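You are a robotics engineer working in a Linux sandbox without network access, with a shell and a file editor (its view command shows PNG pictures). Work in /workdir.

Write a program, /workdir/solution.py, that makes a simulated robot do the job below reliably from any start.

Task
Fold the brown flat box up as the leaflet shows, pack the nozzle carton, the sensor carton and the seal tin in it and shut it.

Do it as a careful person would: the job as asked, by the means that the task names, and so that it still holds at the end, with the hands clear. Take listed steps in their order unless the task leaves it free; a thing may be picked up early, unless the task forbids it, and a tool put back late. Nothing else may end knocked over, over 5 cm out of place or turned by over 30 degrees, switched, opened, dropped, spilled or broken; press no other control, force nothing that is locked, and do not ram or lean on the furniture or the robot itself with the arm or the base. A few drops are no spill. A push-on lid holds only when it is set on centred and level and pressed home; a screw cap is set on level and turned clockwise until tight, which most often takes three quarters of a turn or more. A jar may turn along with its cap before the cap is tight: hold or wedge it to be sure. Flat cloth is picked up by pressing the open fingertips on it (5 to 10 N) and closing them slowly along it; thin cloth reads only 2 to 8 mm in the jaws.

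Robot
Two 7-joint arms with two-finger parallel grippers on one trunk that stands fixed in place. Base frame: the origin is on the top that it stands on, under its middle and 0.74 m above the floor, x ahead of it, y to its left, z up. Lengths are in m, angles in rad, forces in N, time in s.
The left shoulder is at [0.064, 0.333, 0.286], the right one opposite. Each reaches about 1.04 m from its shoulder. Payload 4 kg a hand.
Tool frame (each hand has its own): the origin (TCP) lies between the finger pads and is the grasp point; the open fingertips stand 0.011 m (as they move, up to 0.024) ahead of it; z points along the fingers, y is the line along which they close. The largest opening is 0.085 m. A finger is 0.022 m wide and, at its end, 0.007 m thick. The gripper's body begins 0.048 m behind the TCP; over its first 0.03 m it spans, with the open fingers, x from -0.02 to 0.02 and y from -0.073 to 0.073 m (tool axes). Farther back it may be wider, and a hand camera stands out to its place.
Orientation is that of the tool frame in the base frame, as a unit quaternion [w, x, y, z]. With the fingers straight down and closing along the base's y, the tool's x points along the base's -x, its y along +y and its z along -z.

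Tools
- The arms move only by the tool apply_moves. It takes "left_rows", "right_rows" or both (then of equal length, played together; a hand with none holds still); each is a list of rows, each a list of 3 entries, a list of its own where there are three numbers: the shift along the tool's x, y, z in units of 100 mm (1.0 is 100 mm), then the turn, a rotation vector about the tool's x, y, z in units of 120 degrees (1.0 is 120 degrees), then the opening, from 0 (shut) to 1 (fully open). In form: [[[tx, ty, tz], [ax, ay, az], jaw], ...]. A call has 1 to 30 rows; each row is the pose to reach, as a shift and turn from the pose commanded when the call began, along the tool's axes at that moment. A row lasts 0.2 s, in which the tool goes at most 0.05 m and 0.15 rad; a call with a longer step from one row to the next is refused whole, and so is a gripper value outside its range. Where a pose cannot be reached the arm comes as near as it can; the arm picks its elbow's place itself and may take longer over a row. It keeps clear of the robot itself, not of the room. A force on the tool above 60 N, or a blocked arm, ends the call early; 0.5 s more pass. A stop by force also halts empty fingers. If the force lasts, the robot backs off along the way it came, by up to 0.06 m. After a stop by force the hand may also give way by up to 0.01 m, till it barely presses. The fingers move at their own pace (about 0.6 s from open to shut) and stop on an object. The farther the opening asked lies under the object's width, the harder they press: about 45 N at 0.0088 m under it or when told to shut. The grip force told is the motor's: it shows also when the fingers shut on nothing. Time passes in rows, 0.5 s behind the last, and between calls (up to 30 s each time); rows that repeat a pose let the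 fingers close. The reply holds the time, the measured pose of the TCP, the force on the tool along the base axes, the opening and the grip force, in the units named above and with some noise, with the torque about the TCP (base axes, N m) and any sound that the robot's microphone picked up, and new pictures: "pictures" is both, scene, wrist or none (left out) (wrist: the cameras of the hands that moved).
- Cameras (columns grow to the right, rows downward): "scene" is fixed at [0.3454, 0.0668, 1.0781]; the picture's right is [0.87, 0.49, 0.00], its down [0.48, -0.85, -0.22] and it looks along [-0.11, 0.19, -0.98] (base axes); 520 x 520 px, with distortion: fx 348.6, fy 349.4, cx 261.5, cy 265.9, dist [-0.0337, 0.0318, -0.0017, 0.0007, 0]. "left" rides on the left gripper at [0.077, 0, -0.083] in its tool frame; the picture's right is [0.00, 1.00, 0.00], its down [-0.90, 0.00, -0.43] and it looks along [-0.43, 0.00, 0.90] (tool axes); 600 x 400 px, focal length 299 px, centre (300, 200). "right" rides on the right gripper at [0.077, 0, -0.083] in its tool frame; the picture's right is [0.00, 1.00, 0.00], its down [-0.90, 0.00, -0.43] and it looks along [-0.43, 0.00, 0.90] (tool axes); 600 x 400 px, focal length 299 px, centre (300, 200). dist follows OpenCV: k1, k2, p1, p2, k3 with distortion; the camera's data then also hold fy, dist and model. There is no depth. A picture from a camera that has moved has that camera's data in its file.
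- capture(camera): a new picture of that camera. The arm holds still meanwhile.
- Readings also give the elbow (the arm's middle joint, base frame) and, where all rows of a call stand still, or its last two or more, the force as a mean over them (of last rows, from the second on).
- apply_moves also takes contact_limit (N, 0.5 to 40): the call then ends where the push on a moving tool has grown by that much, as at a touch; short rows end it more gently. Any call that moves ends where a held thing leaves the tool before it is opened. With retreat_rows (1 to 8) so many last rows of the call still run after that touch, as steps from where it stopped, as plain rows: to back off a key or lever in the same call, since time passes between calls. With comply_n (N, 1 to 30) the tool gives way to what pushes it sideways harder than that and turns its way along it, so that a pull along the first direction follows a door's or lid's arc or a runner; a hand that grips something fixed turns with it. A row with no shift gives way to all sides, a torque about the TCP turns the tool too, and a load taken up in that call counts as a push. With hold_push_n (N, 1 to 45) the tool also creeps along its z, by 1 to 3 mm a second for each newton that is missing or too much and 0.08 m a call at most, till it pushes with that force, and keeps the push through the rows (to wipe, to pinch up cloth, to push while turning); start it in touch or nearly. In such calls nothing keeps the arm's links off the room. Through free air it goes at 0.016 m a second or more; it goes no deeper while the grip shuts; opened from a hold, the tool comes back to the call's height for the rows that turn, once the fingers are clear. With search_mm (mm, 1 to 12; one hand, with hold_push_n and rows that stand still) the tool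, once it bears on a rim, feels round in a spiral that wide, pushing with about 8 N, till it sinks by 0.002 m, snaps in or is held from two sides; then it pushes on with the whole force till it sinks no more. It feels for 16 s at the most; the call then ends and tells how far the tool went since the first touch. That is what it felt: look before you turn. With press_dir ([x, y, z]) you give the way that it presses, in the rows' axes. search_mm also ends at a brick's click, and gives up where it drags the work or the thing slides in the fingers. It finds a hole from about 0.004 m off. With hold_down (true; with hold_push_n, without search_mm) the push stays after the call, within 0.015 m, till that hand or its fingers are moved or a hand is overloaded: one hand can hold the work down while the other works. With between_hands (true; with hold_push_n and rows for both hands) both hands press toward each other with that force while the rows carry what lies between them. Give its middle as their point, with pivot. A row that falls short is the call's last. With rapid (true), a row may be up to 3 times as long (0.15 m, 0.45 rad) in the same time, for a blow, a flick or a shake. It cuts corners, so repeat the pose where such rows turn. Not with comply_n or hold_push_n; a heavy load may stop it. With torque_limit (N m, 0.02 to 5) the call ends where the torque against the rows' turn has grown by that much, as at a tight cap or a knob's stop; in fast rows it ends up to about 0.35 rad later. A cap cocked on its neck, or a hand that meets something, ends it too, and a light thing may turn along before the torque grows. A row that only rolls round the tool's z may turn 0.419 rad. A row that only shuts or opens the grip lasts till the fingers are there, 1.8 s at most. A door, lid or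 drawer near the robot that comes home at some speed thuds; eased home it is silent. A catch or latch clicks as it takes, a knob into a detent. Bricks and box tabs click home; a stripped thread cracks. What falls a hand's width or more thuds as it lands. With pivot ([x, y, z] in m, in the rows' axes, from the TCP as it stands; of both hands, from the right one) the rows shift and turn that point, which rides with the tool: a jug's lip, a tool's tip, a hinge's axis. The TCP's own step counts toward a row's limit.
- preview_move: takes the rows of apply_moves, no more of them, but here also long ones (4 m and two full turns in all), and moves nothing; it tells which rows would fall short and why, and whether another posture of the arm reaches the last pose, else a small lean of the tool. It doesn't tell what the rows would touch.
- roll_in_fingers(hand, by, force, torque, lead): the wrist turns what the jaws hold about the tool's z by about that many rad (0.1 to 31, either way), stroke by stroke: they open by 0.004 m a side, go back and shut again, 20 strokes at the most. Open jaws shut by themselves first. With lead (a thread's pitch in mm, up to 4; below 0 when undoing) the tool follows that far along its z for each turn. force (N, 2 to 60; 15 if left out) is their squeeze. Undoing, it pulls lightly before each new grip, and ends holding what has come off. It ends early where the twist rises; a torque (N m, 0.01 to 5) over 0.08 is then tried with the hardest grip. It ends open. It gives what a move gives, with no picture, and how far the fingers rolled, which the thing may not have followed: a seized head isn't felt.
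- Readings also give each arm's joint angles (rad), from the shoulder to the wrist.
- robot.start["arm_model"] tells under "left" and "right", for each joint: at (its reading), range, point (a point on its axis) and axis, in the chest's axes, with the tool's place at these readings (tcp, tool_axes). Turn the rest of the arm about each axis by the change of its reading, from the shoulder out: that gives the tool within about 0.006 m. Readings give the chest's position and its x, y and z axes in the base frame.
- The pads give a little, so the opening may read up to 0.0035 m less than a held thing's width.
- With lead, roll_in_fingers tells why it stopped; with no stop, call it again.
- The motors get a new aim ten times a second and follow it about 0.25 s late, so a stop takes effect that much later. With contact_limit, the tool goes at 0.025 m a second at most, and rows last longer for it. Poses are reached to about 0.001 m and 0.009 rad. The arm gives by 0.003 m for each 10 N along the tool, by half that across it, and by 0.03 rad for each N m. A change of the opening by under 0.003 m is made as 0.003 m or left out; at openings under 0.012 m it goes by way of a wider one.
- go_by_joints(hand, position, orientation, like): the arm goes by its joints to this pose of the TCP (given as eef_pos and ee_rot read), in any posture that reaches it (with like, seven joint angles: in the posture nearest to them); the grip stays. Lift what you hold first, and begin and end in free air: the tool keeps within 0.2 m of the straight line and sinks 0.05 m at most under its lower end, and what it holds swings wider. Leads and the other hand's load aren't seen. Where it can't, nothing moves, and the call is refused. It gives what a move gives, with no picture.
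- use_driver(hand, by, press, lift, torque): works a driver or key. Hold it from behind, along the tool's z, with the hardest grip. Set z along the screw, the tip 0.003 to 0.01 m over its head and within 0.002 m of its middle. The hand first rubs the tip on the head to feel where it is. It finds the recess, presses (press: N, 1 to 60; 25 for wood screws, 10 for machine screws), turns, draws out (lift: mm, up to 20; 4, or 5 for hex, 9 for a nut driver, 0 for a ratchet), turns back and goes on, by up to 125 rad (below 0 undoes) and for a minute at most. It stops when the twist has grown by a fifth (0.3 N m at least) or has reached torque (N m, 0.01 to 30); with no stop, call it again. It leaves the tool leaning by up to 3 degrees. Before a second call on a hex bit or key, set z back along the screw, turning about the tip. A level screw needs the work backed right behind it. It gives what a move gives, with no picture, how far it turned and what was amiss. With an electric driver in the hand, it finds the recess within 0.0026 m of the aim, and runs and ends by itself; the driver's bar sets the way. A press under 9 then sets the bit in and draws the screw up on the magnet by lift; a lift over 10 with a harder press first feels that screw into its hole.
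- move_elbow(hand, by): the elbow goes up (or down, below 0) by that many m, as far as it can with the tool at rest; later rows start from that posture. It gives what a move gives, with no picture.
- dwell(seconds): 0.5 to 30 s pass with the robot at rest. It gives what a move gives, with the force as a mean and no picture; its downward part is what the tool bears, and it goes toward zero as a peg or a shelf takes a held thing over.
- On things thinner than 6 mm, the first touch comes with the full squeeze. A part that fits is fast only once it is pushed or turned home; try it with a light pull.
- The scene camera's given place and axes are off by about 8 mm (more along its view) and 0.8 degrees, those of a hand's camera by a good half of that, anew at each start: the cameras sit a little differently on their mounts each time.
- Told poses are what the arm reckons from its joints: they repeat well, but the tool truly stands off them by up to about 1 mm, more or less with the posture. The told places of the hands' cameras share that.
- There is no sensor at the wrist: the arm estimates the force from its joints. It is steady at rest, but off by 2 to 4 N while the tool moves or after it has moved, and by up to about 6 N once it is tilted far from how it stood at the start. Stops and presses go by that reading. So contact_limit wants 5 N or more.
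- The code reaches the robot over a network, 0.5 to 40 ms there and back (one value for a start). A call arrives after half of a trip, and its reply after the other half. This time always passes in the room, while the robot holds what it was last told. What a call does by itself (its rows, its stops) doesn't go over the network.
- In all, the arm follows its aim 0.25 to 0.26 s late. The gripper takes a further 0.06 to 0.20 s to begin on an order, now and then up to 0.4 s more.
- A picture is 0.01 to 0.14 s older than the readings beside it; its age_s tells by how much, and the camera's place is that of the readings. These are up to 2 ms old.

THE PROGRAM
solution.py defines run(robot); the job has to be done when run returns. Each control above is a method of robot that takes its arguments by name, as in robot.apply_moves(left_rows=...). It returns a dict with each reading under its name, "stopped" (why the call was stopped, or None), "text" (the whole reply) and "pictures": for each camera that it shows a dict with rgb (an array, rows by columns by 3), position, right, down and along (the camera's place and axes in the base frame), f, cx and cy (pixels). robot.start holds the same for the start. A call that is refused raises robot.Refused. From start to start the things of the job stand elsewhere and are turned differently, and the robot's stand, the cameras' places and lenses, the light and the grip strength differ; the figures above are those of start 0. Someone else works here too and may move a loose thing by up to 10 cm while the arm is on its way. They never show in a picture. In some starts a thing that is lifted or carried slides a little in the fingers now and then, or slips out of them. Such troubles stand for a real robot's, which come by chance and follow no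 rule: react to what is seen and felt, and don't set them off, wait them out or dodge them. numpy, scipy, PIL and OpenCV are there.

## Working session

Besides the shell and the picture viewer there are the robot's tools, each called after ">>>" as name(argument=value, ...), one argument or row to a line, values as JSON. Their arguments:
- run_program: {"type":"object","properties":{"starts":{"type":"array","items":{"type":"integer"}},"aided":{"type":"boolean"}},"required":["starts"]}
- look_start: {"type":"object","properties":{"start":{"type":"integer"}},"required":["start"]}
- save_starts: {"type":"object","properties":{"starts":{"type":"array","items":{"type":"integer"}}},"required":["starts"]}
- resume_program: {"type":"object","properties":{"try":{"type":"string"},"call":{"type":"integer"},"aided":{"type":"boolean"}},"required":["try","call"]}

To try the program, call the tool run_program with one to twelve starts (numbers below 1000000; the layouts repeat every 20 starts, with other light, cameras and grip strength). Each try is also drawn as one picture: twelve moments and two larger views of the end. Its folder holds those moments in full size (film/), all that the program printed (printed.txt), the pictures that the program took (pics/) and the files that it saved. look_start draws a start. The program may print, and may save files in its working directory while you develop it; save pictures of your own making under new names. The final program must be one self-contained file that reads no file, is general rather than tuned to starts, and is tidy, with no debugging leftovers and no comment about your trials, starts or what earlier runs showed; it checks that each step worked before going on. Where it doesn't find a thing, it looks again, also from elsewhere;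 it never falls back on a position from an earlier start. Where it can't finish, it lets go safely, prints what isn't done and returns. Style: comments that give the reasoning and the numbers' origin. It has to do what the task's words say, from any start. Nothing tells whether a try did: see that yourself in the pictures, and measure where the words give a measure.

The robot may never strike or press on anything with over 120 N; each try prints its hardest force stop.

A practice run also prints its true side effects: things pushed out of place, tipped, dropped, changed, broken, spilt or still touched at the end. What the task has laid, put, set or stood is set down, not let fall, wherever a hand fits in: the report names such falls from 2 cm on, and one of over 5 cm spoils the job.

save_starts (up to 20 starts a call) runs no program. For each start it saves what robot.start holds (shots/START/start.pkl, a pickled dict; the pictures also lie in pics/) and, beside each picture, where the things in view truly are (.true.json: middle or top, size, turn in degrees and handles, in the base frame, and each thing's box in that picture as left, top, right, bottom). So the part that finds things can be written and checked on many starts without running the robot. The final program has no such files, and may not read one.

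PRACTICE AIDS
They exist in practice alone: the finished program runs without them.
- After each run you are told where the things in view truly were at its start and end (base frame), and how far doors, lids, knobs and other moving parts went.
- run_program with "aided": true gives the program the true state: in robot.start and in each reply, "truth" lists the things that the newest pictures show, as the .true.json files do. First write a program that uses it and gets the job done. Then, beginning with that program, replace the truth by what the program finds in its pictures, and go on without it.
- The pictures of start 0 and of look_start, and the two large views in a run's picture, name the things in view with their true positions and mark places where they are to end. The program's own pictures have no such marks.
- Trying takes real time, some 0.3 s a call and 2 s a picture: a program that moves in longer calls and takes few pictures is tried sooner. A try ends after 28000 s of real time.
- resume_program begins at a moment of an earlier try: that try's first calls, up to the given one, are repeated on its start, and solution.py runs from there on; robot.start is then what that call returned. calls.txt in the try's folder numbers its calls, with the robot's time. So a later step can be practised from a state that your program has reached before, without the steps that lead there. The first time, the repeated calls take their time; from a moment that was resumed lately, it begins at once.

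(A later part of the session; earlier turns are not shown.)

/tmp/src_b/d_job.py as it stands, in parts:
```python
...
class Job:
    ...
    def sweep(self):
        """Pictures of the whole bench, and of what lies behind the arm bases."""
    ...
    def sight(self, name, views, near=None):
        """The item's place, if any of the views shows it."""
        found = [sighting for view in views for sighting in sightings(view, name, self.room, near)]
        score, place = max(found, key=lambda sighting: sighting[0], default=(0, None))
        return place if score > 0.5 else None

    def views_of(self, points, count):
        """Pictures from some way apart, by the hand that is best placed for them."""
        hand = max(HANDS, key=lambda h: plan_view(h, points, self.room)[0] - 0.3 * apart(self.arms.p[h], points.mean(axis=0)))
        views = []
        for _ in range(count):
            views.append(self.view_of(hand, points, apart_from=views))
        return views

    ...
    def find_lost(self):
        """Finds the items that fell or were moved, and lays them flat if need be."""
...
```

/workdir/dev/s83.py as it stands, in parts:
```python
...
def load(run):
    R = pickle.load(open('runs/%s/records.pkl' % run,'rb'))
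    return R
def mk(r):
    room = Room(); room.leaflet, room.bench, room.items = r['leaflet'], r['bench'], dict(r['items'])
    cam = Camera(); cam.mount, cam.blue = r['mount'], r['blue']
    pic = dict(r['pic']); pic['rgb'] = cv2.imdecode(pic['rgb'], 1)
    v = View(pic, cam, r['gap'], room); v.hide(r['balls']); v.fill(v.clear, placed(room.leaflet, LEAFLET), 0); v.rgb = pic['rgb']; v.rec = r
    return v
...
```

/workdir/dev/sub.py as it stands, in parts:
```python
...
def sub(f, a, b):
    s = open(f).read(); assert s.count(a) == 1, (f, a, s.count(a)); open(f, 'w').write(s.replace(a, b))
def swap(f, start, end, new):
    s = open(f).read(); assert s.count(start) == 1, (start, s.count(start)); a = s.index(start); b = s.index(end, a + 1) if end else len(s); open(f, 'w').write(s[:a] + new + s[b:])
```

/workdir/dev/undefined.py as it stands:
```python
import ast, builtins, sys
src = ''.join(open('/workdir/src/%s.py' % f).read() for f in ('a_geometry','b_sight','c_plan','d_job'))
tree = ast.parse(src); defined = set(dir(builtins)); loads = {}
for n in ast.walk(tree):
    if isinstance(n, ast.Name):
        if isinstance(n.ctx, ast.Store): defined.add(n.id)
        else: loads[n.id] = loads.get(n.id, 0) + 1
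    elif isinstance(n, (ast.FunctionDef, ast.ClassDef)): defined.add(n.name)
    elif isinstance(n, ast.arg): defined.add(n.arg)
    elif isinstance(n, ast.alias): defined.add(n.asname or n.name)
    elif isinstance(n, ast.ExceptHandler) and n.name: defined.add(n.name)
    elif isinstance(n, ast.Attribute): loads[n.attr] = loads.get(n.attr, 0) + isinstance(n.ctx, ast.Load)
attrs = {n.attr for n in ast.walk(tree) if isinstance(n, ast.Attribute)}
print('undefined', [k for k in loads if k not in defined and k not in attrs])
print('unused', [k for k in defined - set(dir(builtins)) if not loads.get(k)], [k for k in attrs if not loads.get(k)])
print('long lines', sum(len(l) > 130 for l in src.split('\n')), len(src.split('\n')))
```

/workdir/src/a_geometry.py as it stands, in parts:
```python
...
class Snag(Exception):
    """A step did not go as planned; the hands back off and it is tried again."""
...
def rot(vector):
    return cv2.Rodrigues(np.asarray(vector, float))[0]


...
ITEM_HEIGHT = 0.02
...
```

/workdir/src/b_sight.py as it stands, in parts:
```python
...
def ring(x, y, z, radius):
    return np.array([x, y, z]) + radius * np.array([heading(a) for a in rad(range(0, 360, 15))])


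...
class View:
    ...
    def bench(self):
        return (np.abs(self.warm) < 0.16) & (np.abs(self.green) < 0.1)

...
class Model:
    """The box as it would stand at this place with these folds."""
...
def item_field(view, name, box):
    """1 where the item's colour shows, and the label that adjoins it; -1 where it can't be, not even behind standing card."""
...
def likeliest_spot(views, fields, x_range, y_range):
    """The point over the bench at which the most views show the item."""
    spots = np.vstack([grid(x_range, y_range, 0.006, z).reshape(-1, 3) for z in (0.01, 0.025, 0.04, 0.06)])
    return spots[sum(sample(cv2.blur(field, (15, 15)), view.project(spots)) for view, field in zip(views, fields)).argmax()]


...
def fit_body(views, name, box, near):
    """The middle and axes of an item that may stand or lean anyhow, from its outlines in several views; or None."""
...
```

```bash
cd /workdir; grep -n "def sight" -A45 src/d_job.py | head -120; grep -n "def search" -A30 src/d_job.py
```

```text
90:    def sight(self, name, views, near=None):
91-        """The item's place, if any of the views shows it."""
92-        found = [sighting for view in views for sighting in sightings(view, name, self.room, near)]
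93-        score, place = max(found, key=lambda sighting: sighting[0], default=(0, None))
94-        return place if score > 0.5 else None
95-
96-    def views_of(self, points, count):
97-        """Pictures from some way apart, by the hand that is best placed for them."""
98-        hand = max(HANDS, key=lambda h: plan_view(h, points, self.room)[0] - 0.3 * apart(self.arms.p[h], points.mean(axis=0)))
99-        views = []
100-        for _ in range(count):
101-            views.append(self.view_of(hand, points, apart_from=views))
102-        return views
103-
104-    def search(self, name, last):
105-        """The item's middle and axes. Looks where it was last seen, then all over the bench."""
106-        box = Model(self.place, self.angles)
107-        for near in [last] * (last is not None) + [None]:
108-            if near is None:
109-                views = self.sweep()
110-                fields = [item_field(view, name, box) for view in views]
111-                near = likeliest_spot(views, fields, self.room.bench[:2], self.room.bench[2:])
112-            body = fit_body(self.views_of(ring(*near[:2], 0.02, 0.08), 4), name, box, near)
113-            if body:
114-                return body
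115-        raise Snag(f"the {name} is not in sight")
116-
117-    def find_lost(self):
118-        """Finds the items that fell or were moved, and lays them flat if need be."""
119-        while self.lost:
120-            name = min(self.lost)
121-            middle, axes = self.search(name, self.room.items.get(name))
122-            self.room.items[name] = np.array([*middle[:2], np.arctan2(axes[1, 0], axes[0, 0])])
123-            if abs(axes[2, 2]) > FLAT and middle[2] < 0.022 and not (name in self.cramped and self.floor(middle)):
124-                self.lost.remove(name)
125-            else:
126-                self.draw_clear(name, middle, axes)
127-
128-    def box_views(self, after):
129-        """Two pictures of the box, in which the panels that were just moved count most."""
130-        points = card_points(self.angles)
131-        if after:
132-            points = np.vstack([points, np.resize(card_points({**self.angles, **after}, after), points.shape)])
133-        return self.views_of(placed(self.place, points), 2)
134-
135-    def look(self):
104:    def search(self, name, last):
105-        """The item's middle and axes. Looks where it was last seen, then all over the bench."""
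106-        box = Model(self.place, self.angles)
107-        for near in [last] * (last is not None) + [None]:
108-            if near is None:
109-                views = self.sweep()
110-                fields = [item_field(view, name, box) for view in views]
111-                near = likeliest_spot(views, fields, self.room.bench[:2], self.room.bench[2:])
112-            body = fit_body(self.views_of(ring(*near[:2], 0.02, 0.08), 4), name, box, near)
113-            if body:
114-                return body
115-        raise Snag(f"the {name} is not in sight")
116-
117-    def find_lost(self):
118-        """Finds the items that fell or were moved, and lays them flat if need be."""
119-        while self.lost:
120-            name = min(self.lost)
121-            middle, axes = self.search(name, self.room.items.get(name))
122-            self.room.items[name] = np.array([*middle[:2], np.arctan2(axes[1, 0], axes[0, 0])])
123-            if abs(axes[2, 2]) > FLAT and middle[2] < 0.022 and not (name in self.cramped and self.floor(middle)):
124-                self.lost.remove(name)
125-            else:
126-                self.draw_clear(name, middle, axes)
127-
128-    def box_views(self, after):
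129-        """Two pictures of the box, in which the panels that were just moved count most."""
130-        points = card_points(self.angles)
131-        if after:
132-            points = np.vstack([points, np.resize(card_points({**self.angles, **after}, after), points.shape)])
133-        return self.views_of(placed(self.place, points), 2)
134-
```

```bash
cd /workdir; cat dev/s84.py; cat dev/s83.py; cat mk.sh
```

```text
__name__ = 'x'
exec(open('/workdir/dev/s83.py').read())
from multiprocessing import Pool; __name__ = '__main__'
new_field = item_field
s = open('/tmp/src_b/b_sight.py').read(); exec(s[s.find('def item_field'):s.find('def likeliest_spot')]); old_field = item_field
def one(run):
    global item_field
    cv2.setNumThreads(1); out = []; R = load(run)
    if len(R) < 15 or 'raw' not in R[0] or R[0]['place'] is not None or R[8]['place'] is None or len({r['hand'] for r in R[8:14]}) < 2: return out
    later = [r for r in R if r['place'] is not None and r['tag']]
    if not later: return out
    later = later[0]; mounts = {r['hand']: r for r in R[8:14]}
    sweep = [mk({**r, 'leaflet': later['leaflet'], 'bench': later['bench'], 'blue': mounts[r['hand']]['blue']}) for r in R[:8]]; box = Model(R[8]['place'], R[8]['angles'])
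    for name in ITEMS:
        true = [t['centre'] for r in R[:14] for t in r['raw'] if t['name'] == name]
        if not true: continue
        e = [apart(likeliest_spot(sweep, [f(v, name, box) for v in sweep], later['bench'][:2], later['bench'][2:]), np.array(true[0])) for f in (old_field, new_field)]
        out.append(('sweep', run, name, *e))
    S = [r for r in R if r['tag'].startswith('search') and abs(r['pic']['position'][2]) < 0.47][:12]
    for k in range(0, len(S) - 3, 4):
        vs = [mk(r) for r in S[k:k + 4]]; name = S[k]['tag'][7:]; true = [t for r in S[k:k + 4] for t in r['raw'] if t['name'] == name]
        if not true: continue
        e = []
        for item_field in (old_field, new_field):
            b = fit_body(vs, name, Model(S[k]['place'], S[k]['angles']), np.array(true[0]['centre']) + [0.03, 0.03, 0])
            e.append(9 if b is None else np.linalg.norm(b[0] - true[0]['centre']) + (abs(np.degrees(np.arccos(abs(b[1][2, 2]))) - min(true[0].get('tilt', 0), 180 - true[0].get('tilt', 0))) > 15) * 1)
        out.append(('body', run, name, *e))
    return out
runs = sorted(f.split('/')[1] for p in ('077', '078', '079', '08') for f in glob.glob('runs/%s*/records.pkl' % p))
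with Pool(2) as P: res = sum(P.map(one, runs, 1), [])
for kind, lim in (('sweep', 0.04), ('body', 0.006)):
    r = [x for x in res if x[0] == kind]; print(kind, len(r), 'bad old', sum(x[3] > lim for x in r), 'new', sum(x[4] > lim for x in r))
    for x in r:
        if max(x[3:]) > lim: print('  ', x[1], x[2], '%.3f %.3f' % x[3:])
exec(open('/workdir/dev/lib.py').read())
def load(run):
    R = pickle.load(open('runs/%s/records.pkl' % run,'rb'))
    return R
def mk(r):
    room = Room(); room.leaflet, room.bench, room.items = r['leaflet'], r['bench'], dict(r['items'])
    cam = Camera(); cam.mount, cam.blue = r['mount'], r['blue']
    pic = dict(r['pic']); pic['rgb'] = cv2.imdecode(pic['rgb'], 1)
    v = View(pic, cam, r['gap'], room); v.hide(r['balls']); v.fill(v.clear, placed(room.leaflet, LEAFLET), 0); v.rgb = pic['rgb']; v.rec = r
    return v
if __name__ == '__main__':
    rows = []
    for run, true in (('083_start89', [0.312, -0.605, 0.01]), ('083_start86', [-0.005, -0.241, 0.01])):
        R = [r for r in load(run) if r['tag'].startswith('search')][:16]
        vs = [mk(r) for r in R]; name = 'sensor carton'; box = Model(R[0]['place'], R[0]['angles'])
        print(run, 'bench', np.round(R[0]['bench'], 3), 'last', R[0]['items'][name].round(3), 'blue', [r['blue'].round(2) for r in (R[0], R[-1])])
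        fields = [item_field(v, name, box) for v in vs]
        print(' sweep spot', likeliest_spot(vs[4:12], fields[4:12], R[0]['bench'][:2], R[0]['bench'][2:]), 'near spot', likeliest_spot(vs[:4], fields[:4], true[0] + np.array([-.2, .2]), true[1] + np.array([-.2, .2])))
        top, bottom = [], []
        for v, f in list(zip(vs, fields))[:4] + list(zip(vs, fields))[12:]:
            u = v.project(np.array(true)).round().astype(int)
            crop = lambda im: cv2.resize(cv2.copyMakeBorder(im, 400, 400, 400, 400, cv2.BORDER_CONSTANT)[np.clip(u[1], -300, 700) + 360:np.clip(u[1], -300, 700) + 440, np.clip(u[0], -300, 900) + 360:np.clip(u[0], -300, 900) + 440], (160, 160), interpolation=cv2.INTER_NEAREST)
            top.append(crop(v.rgb[..., ::-1].copy())); bottom.append(crop(cv2.cvtColor(((f + 1) * 127).astype(np.uint8), cv2.COLOR_GRAY2BGR)))
        rows += [np.hstack(top), np.hstack(bottom)]
    cv2.imwrite('/tmp/s83.png', np.vstack(rows))
#!/bin/sh
cd /workdir && cat src/a_geometry.py src/b_sight.py src/c_plan.py src/d_job.py dev/aided.py "$@" > solution.py
```

```bash
cd /workdir; grep -n "def sightings" -A45 src/b_sight.py; grep -n "def item_field" -A110 src/b_sight.py; sed -n 1,90p src/d_job.py
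```

```text
378:def sightings(view, name, room, near=None):
379-    """The places at which this view may show the item, each with a score up to 1 for how well its outline fits."""
380-    own, foreign = item_colours(view)
381-    others = np.any([own[other] for other in ITEMS if other not in (name, "nozzle carton")], axis=0)
382-    field = np.where(foreign & ~others, 1, -1).astype(np.float32) * view.clear
383-    seeds = cv2.morphologyEx(own[name] * view.clear, cv2.MORPH_CLOSE, np.ones((5, 5), np.uint8))
384-    _, _, stats, middles = cv2.connectedComponentsWithStats(cv2.morphologyEx(seeds, cv2.MORPH_OPEN, np.ones((3, 3), np.uint8)))
385-    found = []
386-    for area, middle in zip(stats[1:, 4], middles[1:]):
387-        seed = view.on_level(middle, ITEM_HEIGHT / 2)
388-        if not 1e-4 < area * (np.linalg.norm(seed - view.eye) / view.focal) ** 2 < 8e-3 or room.on_bench(seed) < 0:
389-            continue
390-        if near is not None and apart(seed, near) > 0.15:
391-            continue
392-        patch = grid((-0.09, 0.0905), (-0.09, 0.0905), 0.001) + seed
393-        image = sample(field, view.project(patch))
394-        best = -1, None
395-        for yaw in rad(range(0, 1 if name == "seal tin" else 180, 3)):
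396-            corners = view.on_level(view.project(placed((*seed[:2], yaw), item_corners(name))), seed[2]) - seed
397-            body = np.zeros((121, 121), np.uint8)
398-            cv2.fillConvexPoly(body, cv2.convexHull(np.round(corners[:, 1::-1] * 8000 + 480).astype(np.int32)), 1, shift=3)
399-            rim = cv2.dilate(body, np.ones((11, 11), np.uint8)) - body
400-            score = cv2.matchTemplate(image, (0.6 * body / body.sum() - 0.4 * rim / rim.sum()).astype(np.float32), cv2.TM_CCORR)
401-            if score.max() > best[0]:
402-                i, j = np.unravel_index(score.argmax(), score.shape)
403-                best = float(score.max()), np.array([*patch[i + 60, j + 60, :2], yaw])
404-        top = view.project(placed(best[1], grid((-0.025, 0.025), (-0.016, 0.016), 0.002, ITEM_HEIGHT)))
405-        warm = sample(view.warm, top)
406-        labelled = (np.abs(warm - 0.5) < 0.15).mean() > 0.15 and np.ptp(np.percentile(sample(view.light, top), [5, 90])) > 0.15
407-        # A patch of glare can pass for the nozzle carton's outline, but has neither its label nor its deep blue underside.
408-        if sample(others, top).mean() < 0.05 and (name != "nozzle carton" or labelled or np.median(warm) < -0.3):
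409-            found.append(best)
410-    return found
411-
412-
413-def item_field(view, name, box):
414-    """1 where the item's colour shows, and the label that adjoins it; -1 where it can't be, not even behind standing card."""
415-    own = item_colours(view)[0][name]
416-    grey = (np.abs(view.warm - 0.5) < 0.2) & (np.abs(view.green) < 0.1)
417-    # The floor is as grey as a label, so grey tells nothing beyond the bench's edge. No label is wider than 0.03.
418-    pixels = np.dstack(np.indices(own.shape)[::-1])
419-    doubtful = grey & (view.room.on_bench(view.on_level(pixels, 0)) < 0.008)
420-    label = grey & ~doubtful & (cv2.distanceTransform(np.uint8(~own), cv2.DIST_L2, 3) < 0.03 * view.focal / view.eye[2])
421-    solid = cv2.morphologyEx((own | label) * view.clear, cv2.MORPH_CLOSE, np.ones((3, 3), np.uint8))
422-    numbers = cv2.connectedComponents(cv2.morphologyEx(solid, cv2.MORPH_OPEN, np.ones((4, 4), np.uint8)))[1]
423-    share = np.bincount(numbers.ravel(), own.ravel()) / np.bincount(numbers.ravel())
413:def item_field(view, name, box):
414-    """1 where the item's colour shows, and the label that adjoins it; -1 where it can't be, not even behind standing card."""
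415-    own = item_colours(view)[0][name]
416-    grey = (np.abs(view.warm - 0.5) < 0.2) & (np.abs(view.green) < 0.1)
417-    # The floor is as grey as a label, so grey tells nothing beyond the bench's edge. No label is wider than 0.03.
418-    pixels = np.dstack(np.indices(own.shape)[::-1])
419-    doubtful = grey & (view.room.on_bench(view.on_level(pixels, 0)) < 0.008)
420-    label = grey & ~doubtful & (cv2.distanceTransform(np.uint8(~own), cv2.DIST_L2, 3) < 0.03 * view.focal / view.eye[2])
421-    solid = cv2.morphologyEx((own | label) * view.clear, cv2.MORPH_CLOSE, np.ones((3, 3), np.uint8))
422-    numbers = cv2.connectedComponents(cv2.morphologyEx(solid, cv2.MORPH_OPEN, np.ones((4, 4), np.uint8)))[1]
423-    share = np.bincount(numbers.ravel(), own.ravel()) / np.bincount(numbers.ravel())
424-    item = (numbers > 0) & (share[numbers] > 0.2)
425-    return np.select([view.clear == 0, item, doubtful | (box.mask(view, 0.02) > 0)], [0, 1, -0.2], -1).astype(np.float32)
426-
427-
428-def likeliest_spot(views, fields, x_range, y_range):
429-    """The point over the bench at which the most views show the item."""
430-    spots = np.vstack([grid(x_range, y_range, 0.006, z).reshape(-1, 3) for z in (0.01, 0.025, 0.04, 0.06)])
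431-    return spots[sum(sample(cv2.blur(field, (15, 15)), view.project(spots)) for view, field in zip(views, fields)).argmax()]
432-
433-
434-def body_corners(name, middle, axes):
435-    return middle + (item_corners(name) - Z * ITEM_HEIGHT / 2) @ axes.T
436-
437-
438-def fit_body(views, name, box, near):
439-    """The middle and axes of an item that may stand or lean anyhow, from its outlines in several views; or None."""
440-    fields = [item_field(view, name, box) for view in views]
441-
442-    def cover(values):
443-        """The sum of the fields within its outlines, and their area. It can't reach into the bench."""
444-        corners = body_corners(name, values[:3], rot(values[3:]))
445-        total, area = -3e7 * min(corners[:, 2].min(), 0) ** 2, 1
446-        for view, field in zip(views, fields):
447-            mask = np.zeros(field.shape, np.uint8)
448-            view.fill(mask, corners, 1)
449-            total += cv2.mean(field, mask)[0] * cv2.countNonZero(mask)
450-            area += cv2.countNonZero(mask & view.clear)
451-        return total, area
452-
453-    def best(guesses, count=1):
454-        return sorted(guesses, key=lambda values: -cover(values)[0])[:count]
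455-
456-    def refined(values, free=range(6)):
457-        steps = np.diag([0.008] * 3 + [0.3] * 3)[list(free)]
458-        simplex = np.vstack([np.zeros(len(steps)), np.eye(len(steps))])
459-        fit = minimize(lambda v: -cover(values + v @ steps)[0], simplex[0], method="Nelder-Mead",
460-                       options={"initial_simplex": simplex, "xatol": 0.05, "fatol": 10})
461-        return values + fit.x @ steps
462-
463-    middle = likeliest_spot(views, fields, near[0] + np.array([-0.15, 0.15]), near[1] + np.array([-0.15, 0.15]))
464-    lying = [np.array([*middle[:2], (CARD + ITEM_HEIGHT) / 2, 0, 0, yaw]) for yaw in rad(range(0, 180, 15))]
465-    lying = refined(best(lying)[0], (0, 1, 5))
466-    turned = [np.array([*middle - Z * min(body_corners(name, middle, turn.as_matrix())[:, 2].min(), 0), *turn.as_rotvec()])
467-              for turn in Rotation.random(150, random_state=0)]
468-    turned = refined(best(map(refined, best(turned, 5) + [lying]))[0])
469-    # Three more freedoms always fit a little better.
470-    pose = lying if cover(lying)[0] > 0.92 * cover(turned)[0] else turned
471-    total, area = cover(pose)
472-    return (pose[:3], rot(pose[3:])) if total > 0.45 * area else None


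# ---------------------------------------------------------------------------------------------
# The job: look, do the first thing that is still to do, look again.
# ---------------------------------------------------------------------------------------------

GOOD = 0.003  # a plan with this score is worth taking without moving the box first
FAIR = -0.012  # and one with this, once it has been moved
TRIES = 6
FLAT = 0.95  # the cosine of the tilt up to which an item counts as lying flat
MISFIT = 0.08  # a model that fits covers bench with 0.03 of its area at most
SURVEY = [(0.30, 0.50, 10), (0.32, 0.48, -25), (0.30, 0.14, -25), (0.26, 0.13, 15)]  # x, y to the own side, lean


class Job:
    def __init__(self, robot):
        self.robot = robot
        self.room = Room()
        self.arms = Arms(robot, self.room)
        self.cameras = {hand: Camera() for hand in HANDS}
        self.place = None
        self.angles = dict.fromkeys(PANELS, 0.0)
        self.seated = False
        self.moved = False  # whether the box has been slid for the step that is due
        self.packed = {}  # the items that were set down in the box: their places in its frame
        self.tries = Counter()
        self.lost = set()  # the items that have to be looked for
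        self.cramped = set()  # those that the fingers did not get round
        self.busy = None  # the step that the hands last worked on

    # Looking

    def view(self, hand):
        view = View(self.robot.capture(camera=hand)["pictures"][hand], self.cameras[hand], self.arms.gap[hand], self.room)
        view.hide(self.arms.balls(OTHER[hand]))
        view.fill(view.clear, placed(self.room.leaflet, LEAFLET), 0)
        return view

    def view_from(self, hand, p, R):
        try:
            self.arms.swing(hand, p, R, OPEN)
        except OutOfReach:
            print(f"The {hand} hand looks from as near as it gets.")
        return self.view(hand)

    def view_of(self, hand, points, **options):
        _, p, R = plan_view(hand, points, self.room, **options)
        if p is None:
            raise Snag(f"the {hand} hand has nowhere to look from")
        self.arms.make_way(OTHER[hand], p)
        return self.view_from(hand, p, R)

    def sweep(self):
        """Pictures of the whole bench, and of what lies behind the arm bases."""
        views = []
        for hand in HANDS:
            self.arms.make_way(OTHER[hand], np.zeros(3))
            for x, y, lean in SURVEY:
                views.append(self.view_from(hand, np.array([x, y * np.sign(SHOULDER[hand][1]), 0.45]), downward(X, lean)))
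        return views

    def survey(self):
        """Finds everything. The flat blank is a known pattern, seen from many sides, and so also tells how the cameras sit."""
        arms = self.arms
        for hand in HANDS:
            arms.rise(hand)
        for hand in sorted(HANDS, key=lambda h: -abs(arms.p[h][1])):
            arms.swing(hand, *from_polar(hand, [rad(25) * np.sign(SHOULDER[hand][1]), 0.33, HIGH, 0, 0, 0]))
            arms.elbow_up(hand)
        views = self.sweep()
        for camera in self.cameras.values():
            learn_blue(camera, [view for view in views if view.camera is camera])
        plan = BenchPlan(views)
        self.place = plan.blank()
        self.room.leaflet = plan.leaflet(self.place)
        close = [self.view_of(hand, placed(self.place, card_points({})), rolls=[roll])
                 for hand in HANDS[::-1] for roll in (-65, 0, 65)]
        self.place = fit_place(views + close, self.place, {}, list(self.cameras.values()), (12, 8, 4, 3))
        plan = BenchPlan(views)
        self.room.bench, self.room.leaflet = plan.edges, plan.leaflet(self.place)
        for view in views:
            view.fill(view.clear, placed(self.room.leaflet, LEAFLET), 0)
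        for name in ITEMS:
            place = self.sight(name, views + close)
            if place is None:
                self.lost.add(name)
            else:
                self.room.items[name] = place

    def sight(self, name, views, near=None):
```

```bash
cd /workdir; cat > /tmp/e1.py <<'EOF'
exec(open('/workdir/dev/sub.py').read())
swap(D, "    def search(self, name, last):", "    def find_lost(self):", '''    def likely_spots(self, name, last, box):
        """Where the item was last seen; if that won't do, where it shows in pictures of the whole bench."""
        if last is not None:
            yield last
        views = self.sweep()
        lying = self.sight(name, views)
        if lying is not None:
            yield lying
        yield likeliest_spot(views, [item_field(view, name, box) for view in views], self.room.bench[:2], self.room.bench[2:])

    def search(self, name, last):
        """The item's middle and axes, from a close look at each spot where it may be."""
        box, seen = Model(self.place, self.angles), []
        for near in self.likely_spots(name, last, box):
            views = self.views_of(ring(*near[:2], 0.02, 0.08), 4)
            body = fit_body(views, name, box, near)
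            if body:
                return body
            seen += views
        # No body fits all the views, but one of them may show it lying flat.
        lying = self.sight(name, seen)
        if lying is None:
            raise Snag(f"the {name} is not in sight")
        return np.array([*lying[:2], ITEM_HEIGHT / 2]), rot(Z * lying[2])

''')
EOF
cat dev/sub.py; python /tmp/e1.py; sed -n 100,140p src/d_job.py; python dev/undefined.py
```

```text
A, B, C, D = ('/workdir/src/%s.py' % n for n in ('a_geometry', 'b_sight', 'c_plan', 'd_job'))
def sub(f, a, b):
    s = open(f).read(); assert s.count(a) == 1, (f, a, s.count(a)); open(f, 'w').write(s.replace(a, b))
def swap(f, start, end, new):
    s = open(f).read(); assert s.count(start) == 1, (start, s.count(start)); a = s.index(start); b = s.index(end, a + 1) if end else len(s); open(f, 'w').write(s[:a] + new + s[b:])
        for _ in range(count):
            views.append(self.view_of(hand, points, apart_from=views))
        return views

    def likely_spots(self, name, last, box):
        """Where the item was last seen; if that won't do, where it shows in pictures of the whole bench."""
        if last is not None:
            yield last
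        views = self.sweep()
        lying = self.sight(name, views)
        if lying is not None:
            yield lying
        yield likeliest_spot(views, [item_field(view, name, box) for view in views], self.room.bench[:2], self.room.bench[2:])

    def search(self, name, last):
        """The item's middle and axes, from a close look at each spot where it may be."""
        box, seen = Model(self.place, self.angles), []
        for near in self.likely_spots(name, last, box):
            views = self.views_of(ring(*near[:2], 0.02, 0.08), 4)
            body = fit_body(views, name, box, near)
            if body:
                return body
            seen += views
        # No body fits all the views, but one of them may show it lying flat.
        lying = self.sight(name, seen)
        if lying is None:
            raise Snag(f"the {name} is not in sight")
        return np.array([*lying[:2], ITEM_HEIGHT / 2]), rot(Z * lying[2])

    def find_lost(self):
        """Finds the items that fell or were moved, and lays them flat if need be."""
        while self.lost:
            name = min(self.lost)
            middle, axes = self.search(name, self.room.items.get(name))
            self.room.items[name] = np.array([*middle[:2], np.arctan2(axes[1, 0], axes[0, 0])])
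            if abs(axes[2, 2]) > FLAT and middle[2] < 0.022 and not (name in self.cramped and self.floor(middle)):
                self.lost.remove(name)
            else:
                self.draw_clear(name, middle, axes)

    def box_views(self, after):
undefined []
unused ['__init__', 'run', '_'] []
long lines 0 2368
```

```bash
cd /workdir; cat src/a_geometry.py src/b_sight.py src/c_plan.py src/d_job.py > solution.py; python -c "import solution" && echo ok; grep -n -i -E "trial|earlier|debug|truth|start [0-9]|starts|pickle|open\(|imwrite|TODO|practice|run [0-9]" solution.py; grep -n "print(" solution.py; cat > /tmp/t1.py <<'EOF'
__name__='x'
exec(open('/workdir/dev/s83.py').read())
for run, true in (('083_start89', [0.312, -0.605, 0.01]), ('083_start86', [-0.005, -0.241, 0.01])):
    R = [r for r in load(run) if r['tag'].startswith('search')][:16]
    vs = [mk(r) for r in R]; name = 'sensor carton'; box = Model(R[0]['place'], R[0]['angles'])
    job = Job.__new__(Job); job.room = vs[0].room; job.place, job.angles = R[0]['place'], R[0]['angles']
    job.sweep = lambda: vs[4:12]
    print(run, true, [np.round(s, 3) for s in job.likely_spots(name, None, box)], job.sight(name, vs[:4]), job.sight(name, vs[12:]))
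    job.views_of = lambda p, n: vs[:4]
    print(job.search(name, R[0]['items'][name]))
EOF
python /tmp/t1.py
```

```text
ok
821:        angles[name] = measure_fold(views, place, angles, name, 5 if name.startswith("side") and angles[name] > 60 else 100)
447:                print(f"The {hand} elbow stays where it is: {refusal}")
469:            print(f"The {hand} arm keeps its posture: {refusal}")
1794:            print(f"The {hand} hand looks from as near as it gets.")
1934:            print(f"The {name} does not lie where it was put.")
2352:                print(f"Looking again: {snag}.")
2360:        print("The box is folded, packed and shut.")
2362:        print(f"Not done, since {reason}. Left to do: {', '.join(sum(job.due(), []))}.")
2367:            print(f"The hands are not clear: {snag}.")
083_start89 [0.312, -0.605, 0.01] [array([ 0.311, -0.603,  0.995]), array([ 0.32 , -0.592,  0.01 ])] [ 0.3116 -0.6039  0.9948] None
(array([ 0.3107, -0.6041,  0.0115]), array([[ 0.5281, -0.8492,  0.    ],
       [ 0.8492,  0.5281,  0.    ],
       [ 0.    ,  0.    ,  1.    ]]))
083_start86 [-0.005, -0.241, 0.01] [array([-0.003, -0.244,  0.419]), array([ 0.026, -0.234,  0.025])] [-0.0036 -0.2426  0.3665] [-0.0031 -0.243   0.4189]
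(array([-0.0061, -0.2424,  0.0115]), array([[ 0.93  , -0.3676,  0.    ],
       [ 0.3676,  0.93  ,  0.    ],
       [ 0.    ,  0.    ,  1.    ]]))
```

```bash
cd /workdir; cp solution.py final_b.py
```

```text
(no output)
```

>>> run_program(
  starts=[106,109,116,103,111,112,114,115,118,107,124,100],
)

```text
start 106: the program ran to its end; ended at 1085 s after 533 calls; force stops 0; side effects: none; picture: runs/084_start106/film.png
truly, at the start (base frame, m): brown flat box middle [0.155, 0.162, 0.002], turned 179.0 degrees; nozzle carton middle [0.274, 0.38, 0.01], turned 118.0 degrees; brown flat box inside top [0.155, 0.16, 0.003], turned 179.0 degrees; sensor carton middle [0.027, -0.197, 0.01], turned 17.0 degrees; seal tin middle [0.191, 0.504, 0.01], turned -48.0 degrees; leaflet middle [0.476, 0.032, 0.133], turned -89.0 degrees; brown flat box left back ear middle [0.265, 0.054, 0.002], turned to 0.0 degrees (shut 90.0, open 0.0); brown flat box left lid wing middle [0.253, -0.05, 0.002], turned to 0.0 degrees (shut 90.0, open 0.0); brown flat box left side middle [0.266, 0.16, 0.002], turned to 0.0 degrees (shut 90.0, open 0.0); brown flat box back wall middle [0.154, 0.055, 0.002], turned to -0.0 degrees (shut 90.0, open 0.0); brown flat box lid middle [0.152, -0.046, 0.002], turned to 0.0 degrees (shut 90.0, open 0.0); brown flat box left front ear middle [0.268, 0.268, 0.002], turned to -0.0 degrees (shut 90.0, open 0.0); brown flat box lid flap middle [0.151, -0.142, 0.002], turned to 0.0 degrees (shut 90.0, open 0.0); brown flat box front wall middle [0.157, 0.268, 0.002], turned to -0.0 degrees (shut 90.0, open 0.0); brown flat box right back ear middle [0.043, 0.058, 0.002], turned to 0.0 degrees (shut 90.0, open 0.0); brown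 flat box right lid wing middle [0.051, -0.047, 0.002], turned to 0.0 degrees (shut 90.0, open 0.0)
truly, at the end (base frame, m): brown flat box inside top [0.253, 0.048, 0.003], turned 180.0 degrees; brown flat box back wall middle [0.253, -0.033, 0.026], turned to 88.0 degrees (shut 90.0, open 0.0); brown flat box lid middle [0.253, 0.043, 0.049], turned to 93.5 degrees (shut 90.0, open 0.0); leaflet middle [0.476, 0.032, 0.133], turned -89.0 degrees; brown flat box left lid wing middle [0.335, 0.045, 0.03], turned to 90.2 degrees (shut 90.0, open 0.0); brown flat box left side middle [0.339, 0.049, 0.026], turned to 91.4 degrees (shut 90.0, open 0.0); brown flat box right lid wing middle [0.173, 0.046, 0.03], turned to 94.6 degrees (shut 90.0, open 0.0); brown flat box wall top middle [0.253, 0.128, 0.051], turned to 81.4 degrees (shut 90.0, open 0.0); brown flat box right side middle [0.167, 0.05, 0.026], turned to 91.0 degrees (shut 90.0, open 0.0); brown flat box inner wall middle [0.253, 0.124, 0.027], turned to 97.7 degrees (shut 90.0, open 0.0); brown flat box front wall middle [0.253, 0.131, 0.026], turned to 89.5 degrees (shut 90.0, open 0.0)
truly, parts that move: brown flat box left back ear turns from 90 (shut) to 0 (open) degrees: 0 at the start, -78.8 to 163.1 on the way, 94.5 at the end; brown flat box left lid wing turns from 90 (shut) to 0 (open) degrees: 0 at the start, 0 to 154.9 on the way, 90.2 at the end; brown flat box left side turns from 90 (shut) to 0 (open) degrees: 0 at the start, 0 to 161.1 on the way, 91.4 at the end; brown flat box back wall turns from 90 (shut) to 0 (open) degrees: -0 at the start, -0.4 to 90.7 on the way, 88 at the end; brown flat box lid turns from 90 (shut) to 0 (open) degrees: 0 at the start, -0.4 to 93.5 on the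 way, 93.5 at the end; brown flat box left front ear turns from 90 (shut) to 0 (open) degrees: -0 at the start, -78.8 to 163.2 on the way, 89.6 at the end; brown flat box lid flap turns from 90 (shut) to 0 (open) degrees: 0 at the start, -0.1 to 119.4 on the way, 86.4 at the end; brown flat box front wall turns from 90 (shut) to 0 (open) degrees: -0 at the start, -0 to 90.3 on the way, 89.5 at the end
The box is folded, packed and shut.

start 109: the program ran to its end; ended at 1360 s after 721 calls; force stops 0; side effects: none; picture: runs/084_start109/film.png
truly, at the start (base frame, m): brown flat box middle [0.153, -0.007, 0.002], turned -173.0 degrees; nozzle carton middle [0.187, 0.333, 0.01], turned -164.0 degrees; brown flat box inside top [0.153, -0.009, 0.003], turned -173.0 degrees; sensor carton middle [0.31, -0.507, 0.01], turned 53.0 degrees; seal tin middle [0.104, 0.237, 0.01], turned -148.0 degrees; leaflet middle [0.439, 0.006, 0.133], turned -87.0 degrees; brown flat box left back ear middle [0.275, -0.099, 0.002], turned to 0.0 degrees (shut 90.0, open 0.0); brown flat box left lid wing middle [0.277, -0.204, 0.002], turned to 0.0 degrees (shut 90.0, open 0.0); brown flat box left side middle [0.264, 0.006, 0.002], turned to 0.0 degrees (shut 90.0, open 0.0); brown flat box lid middle [0.177, -0.213, 0.002], turned to 0.0 degrees (shut 90.0, open 0.0); brown flat box back wall middle [0.165, -0.112, 0.002], turned to -0.0 degrees (shut 90.0, open 0.0); brown flat box left front ear middle [0.251, 0.113, 0.002], turned to -0.0 degrees (shut 90.0, open 0.0); brown flat box lid flap middle [0.188, -0.309, 0.002], turned to 0.0 degrees (shut 90.0, open 0.0)
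truly, at the end (base frame, m): brown flat box inside top [0.169, -0.027, 0.003], turned -173.0 degrees; brown flat box back wall middle [0.18, -0.107, 0.026], turned to 87.6 degrees (shut 90.0, open 0.0); brown flat box lid middle [0.17, -0.032, 0.051], turned to 92.2 degrees (shut 90.0, open 0.0); brown flat box left lid wing middle [0.251, -0.019, 0.032], turned to 90.2 degrees (shut 90.0, open 0.0); brown flat box left side middle [0.254, -0.014, 0.026], turned to 91.2 degrees (shut 90.0, open 0.0); brown flat box right lid wing middle [0.09, -0.039, 0.032], turned to 95.6 degrees (shut 90.0, open 0.0); brown flat box right side middle [0.084, -0.036, 0.026], turned to 90.6 degrees (shut 90.0, open 0.0); brown flat box wall top middle [0.159, 0.053, 0.051], turned to 80.9 degrees (shut 90.0, open 0.0); brown flat box lid flap middle [0.16, 0.045, 0.031], turned to 87.4 degrees (shut 90.0, open 0.0); leaflet middle [0.439, 0.006, 0.133], turned -87.0 degrees; brown flat box inner wall middle [0.16, 0.049, 0.027], turned to 98.2 degrees (shut 90.0, open 0.0); brown flat box front wall middle [0.159, 0.056, 0.026], turned to 89.5 degrees (shut 90.0, open 0.0)
truly, parts that move: brown flat box left back ear turns from 90 (shut) to 0 (open) degrees: 0 at the start, -77 to 155.8 on the way, 90.1 at the end; brown flat box left lid wing turns from 90 (shut) to 0 (open) degrees: 0 at the start, 0 to 155 on the way, 90.2 at the end; brown flat box left side turns from 90 (shut) to 0 (open) degrees: 0 at the start, 0 to 160.5 on the way, 91.2 at the end; brown flat box lid turns from 90 (shut) to 0 (open) degrees: 0 at the start, -0.2 to 92.2 on the way, 92.2 at the end; brown flat box back wall turns from 90 (shut) to 0 (open) degrees: -0 at the start, -0.3 to 90.5 on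 the way, 87.6 at the end; brown flat box left front ear turns from 90 (shut) to 0 (open) degrees: -0 at the start, -77 to 159.8 on the way, 89.6 at the end; brown flat box lid flap turns from 90 (shut) to 0 (open) degrees: 0 at the start, 0 to 114.7 on the way, 87.4 at the end; brown flat box inner wall turns from 90 (shut) to 0 (open) degrees: 0 at the start, 0 to 110.3 on the way, 98.2 at the end
The box is folded, packed and shut.

start 116: the program ran to its end; ended at 1306 s after 665 calls; force stops 0; side effects: none; picture: runs/084_start116/film.png
truly, at the start (base frame, m): brown flat box middle [0.161, -0.041, 0.002], turned -179.0 degrees; nozzle carton middle [0.252, 0.228, 0.01], turned -94.0 degrees; brown flat box inside top [0.161, -0.043, 0.003], turned -179.0 degrees; sensor carton middle [0.209, -0.514, 0.01], turned 145.0 degrees; seal tin middle [0.158, 0.241, 0.01], turned 38.0 degrees; leaflet middle [0.391, -0.277, 0.133], turned -95.0 degrees; brown flat box left front ear middle [0.27, 0.068, 0.002], turned to -0.0 degrees (shut 90.0, open 0.0); brown flat box left lid wing middle [0.266, -0.25, 0.002], turned to 0.0 degrees (shut 90.0, open 0.0); brown flat box left side middle [0.272, -0.039, 0.002], turned to 0.0 degrees (shut 90.0, open 0.0); brown flat box left back ear middle [0.274, -0.145, 0.002], turned to 0.0 degrees (shut 90.0, open 0.0); brown flat box front wall middle [0.159, 0.065, 0.002], turned to -0.0 degrees (shut 90.0, open 0.0); brown flat box wall top middle [0.159, 0.093, 0.002], turned to -0.0 degrees (shut 90.0, open 0.0); brown flat box inner wall middle [0.158, 0.121, 0.002], turned to 0.0 degrees (shut 90.0, open 0.0); brown flat box lid middle [0.165, -0.248, 0.002], turned to 0.0 degrees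 (shut 90.0, open 0.0); brown flat box lid flap middle [0.167, -0.345, 0.002], turned to 0.0 degrees (shut 90.0, open 0.0); brown flat box back wall middle [0.163, -0.147, 0.002], turned to -0.0 degrees (shut 90.0, open 0.0)
truly, at the end (base frame, m): leaflet middle [0.391, -0.277, 0.133], turned -95.0 degrees; brown flat box lid middle [0.2, -0.084, 0.052], turned to 91.3 degrees (shut 90.0, open 0.0); brown flat box left lid wing middle [0.279, -0.08, 0.033], turned to 96.6 degrees (shut 90.0, open 0.0); brown flat box back wall middle [0.199, -0.159, 0.026], turned to 87.6 degrees (shut 90.0, open 0.0); brown flat box left side middle [0.286, -0.077, 0.026], turned to 90.0 degrees (shut 90.0, open 0.0); brown flat box wall top middle [0.2, 0.002, 0.051], turned to 80.9 degrees (shut 90.0, open 0.0); brown flat box lid flap middle [0.2, -0.006, 0.033], turned to 88.2 degrees (shut 90.0, open 0.0); brown flat box right lid wing middle [0.119, -0.08, 0.033], turned to 92.9 degrees (shut 90.0, open 0.0); brown flat box inner wall middle [0.2, -0.002, 0.027], turned to 98.2 degrees (shut 90.0, open 0.0); brown flat box right side middle [0.114, -0.076, 0.026], turned to 91.2 degrees (shut 90.0, open 0.0); brown flat box front wall middle [0.2, 0.005, 0.026], turned to 89.5 degrees (shut 90.0, open 0.0)
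truly, parts that move: brown flat box left front ear turns from 90 (shut) to 0 (open) degrees: -0 at the start, -78.8 to 161 on the way, 89.6 at the end; brown flat box left lid wing turns from 90 (shut) to 0 (open) degrees: 0 at the start, 0 to 165 on the way, 96.6 at the end; brown flat box left side turns from 90 (shut) to 0 (open) degrees: 0 at the start, 0 to 161.1 on the way, 90 at the end; brown flat box left back ear turns from 90 (shut) to 0 (open) degrees: 0 at the start, -78.9 to 165.2 on the way, 91.9 at the end; brown flat box front wall turns from 90 (shut) to 0 (open) degrees: -0 at the start, -0 to 90 on the way, 89.5 at the end; brown flat box wall top turns from 90 (shut) to 0 (open) degrees: -0 at the start, -0.2 to 94.7 on the way, 80.9 at the end; brown flat box inner wall turns from 90 (shut) to 0 (open) degrees: 0 at the start, 0 to 110 on the way, 98.2 at the end; brown flat box lid turns from 90 (shut) to 0 (open) degrees: 0 at the start, -0.5 to 91.3 on the way, 91.3 at the end
Looking again: the seal tin is not in the fingers.
The box is folded, packed and shut.

start 103: the program ran to its end; ended at 1260 s after 644 calls; force stops 0; side effects: none; picture: runs/084_start103/film.png
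truly, at the start (base frame, m): brown flat box middle [0.183, -0.046, 0.002], turned 158.0 degrees; nozzle carton middle [0.003, 0.117, 0.01], turned -75.0 degrees; brown flat box inside top [0.182, -0.048, 0.003], turned 158.0 degrees; sensor carton middle [0.129, -0.553, 0.01], turned -160.0 degrees; seal tin middle [0.143, 0.219, 0.01], turned 8.0 degrees; leaflet middle [0.499, -0.177, 0.133], turned -91.0 degrees; brown flat box left front ear middle [0.326, 0.011, 0.002], turned to -0.0 degrees (shut 90.0, open 0.0); brown flat box left side middle [0.285, -0.088, 0.002], turned to 0.0 degrees (shut 90.0, open 0.0)
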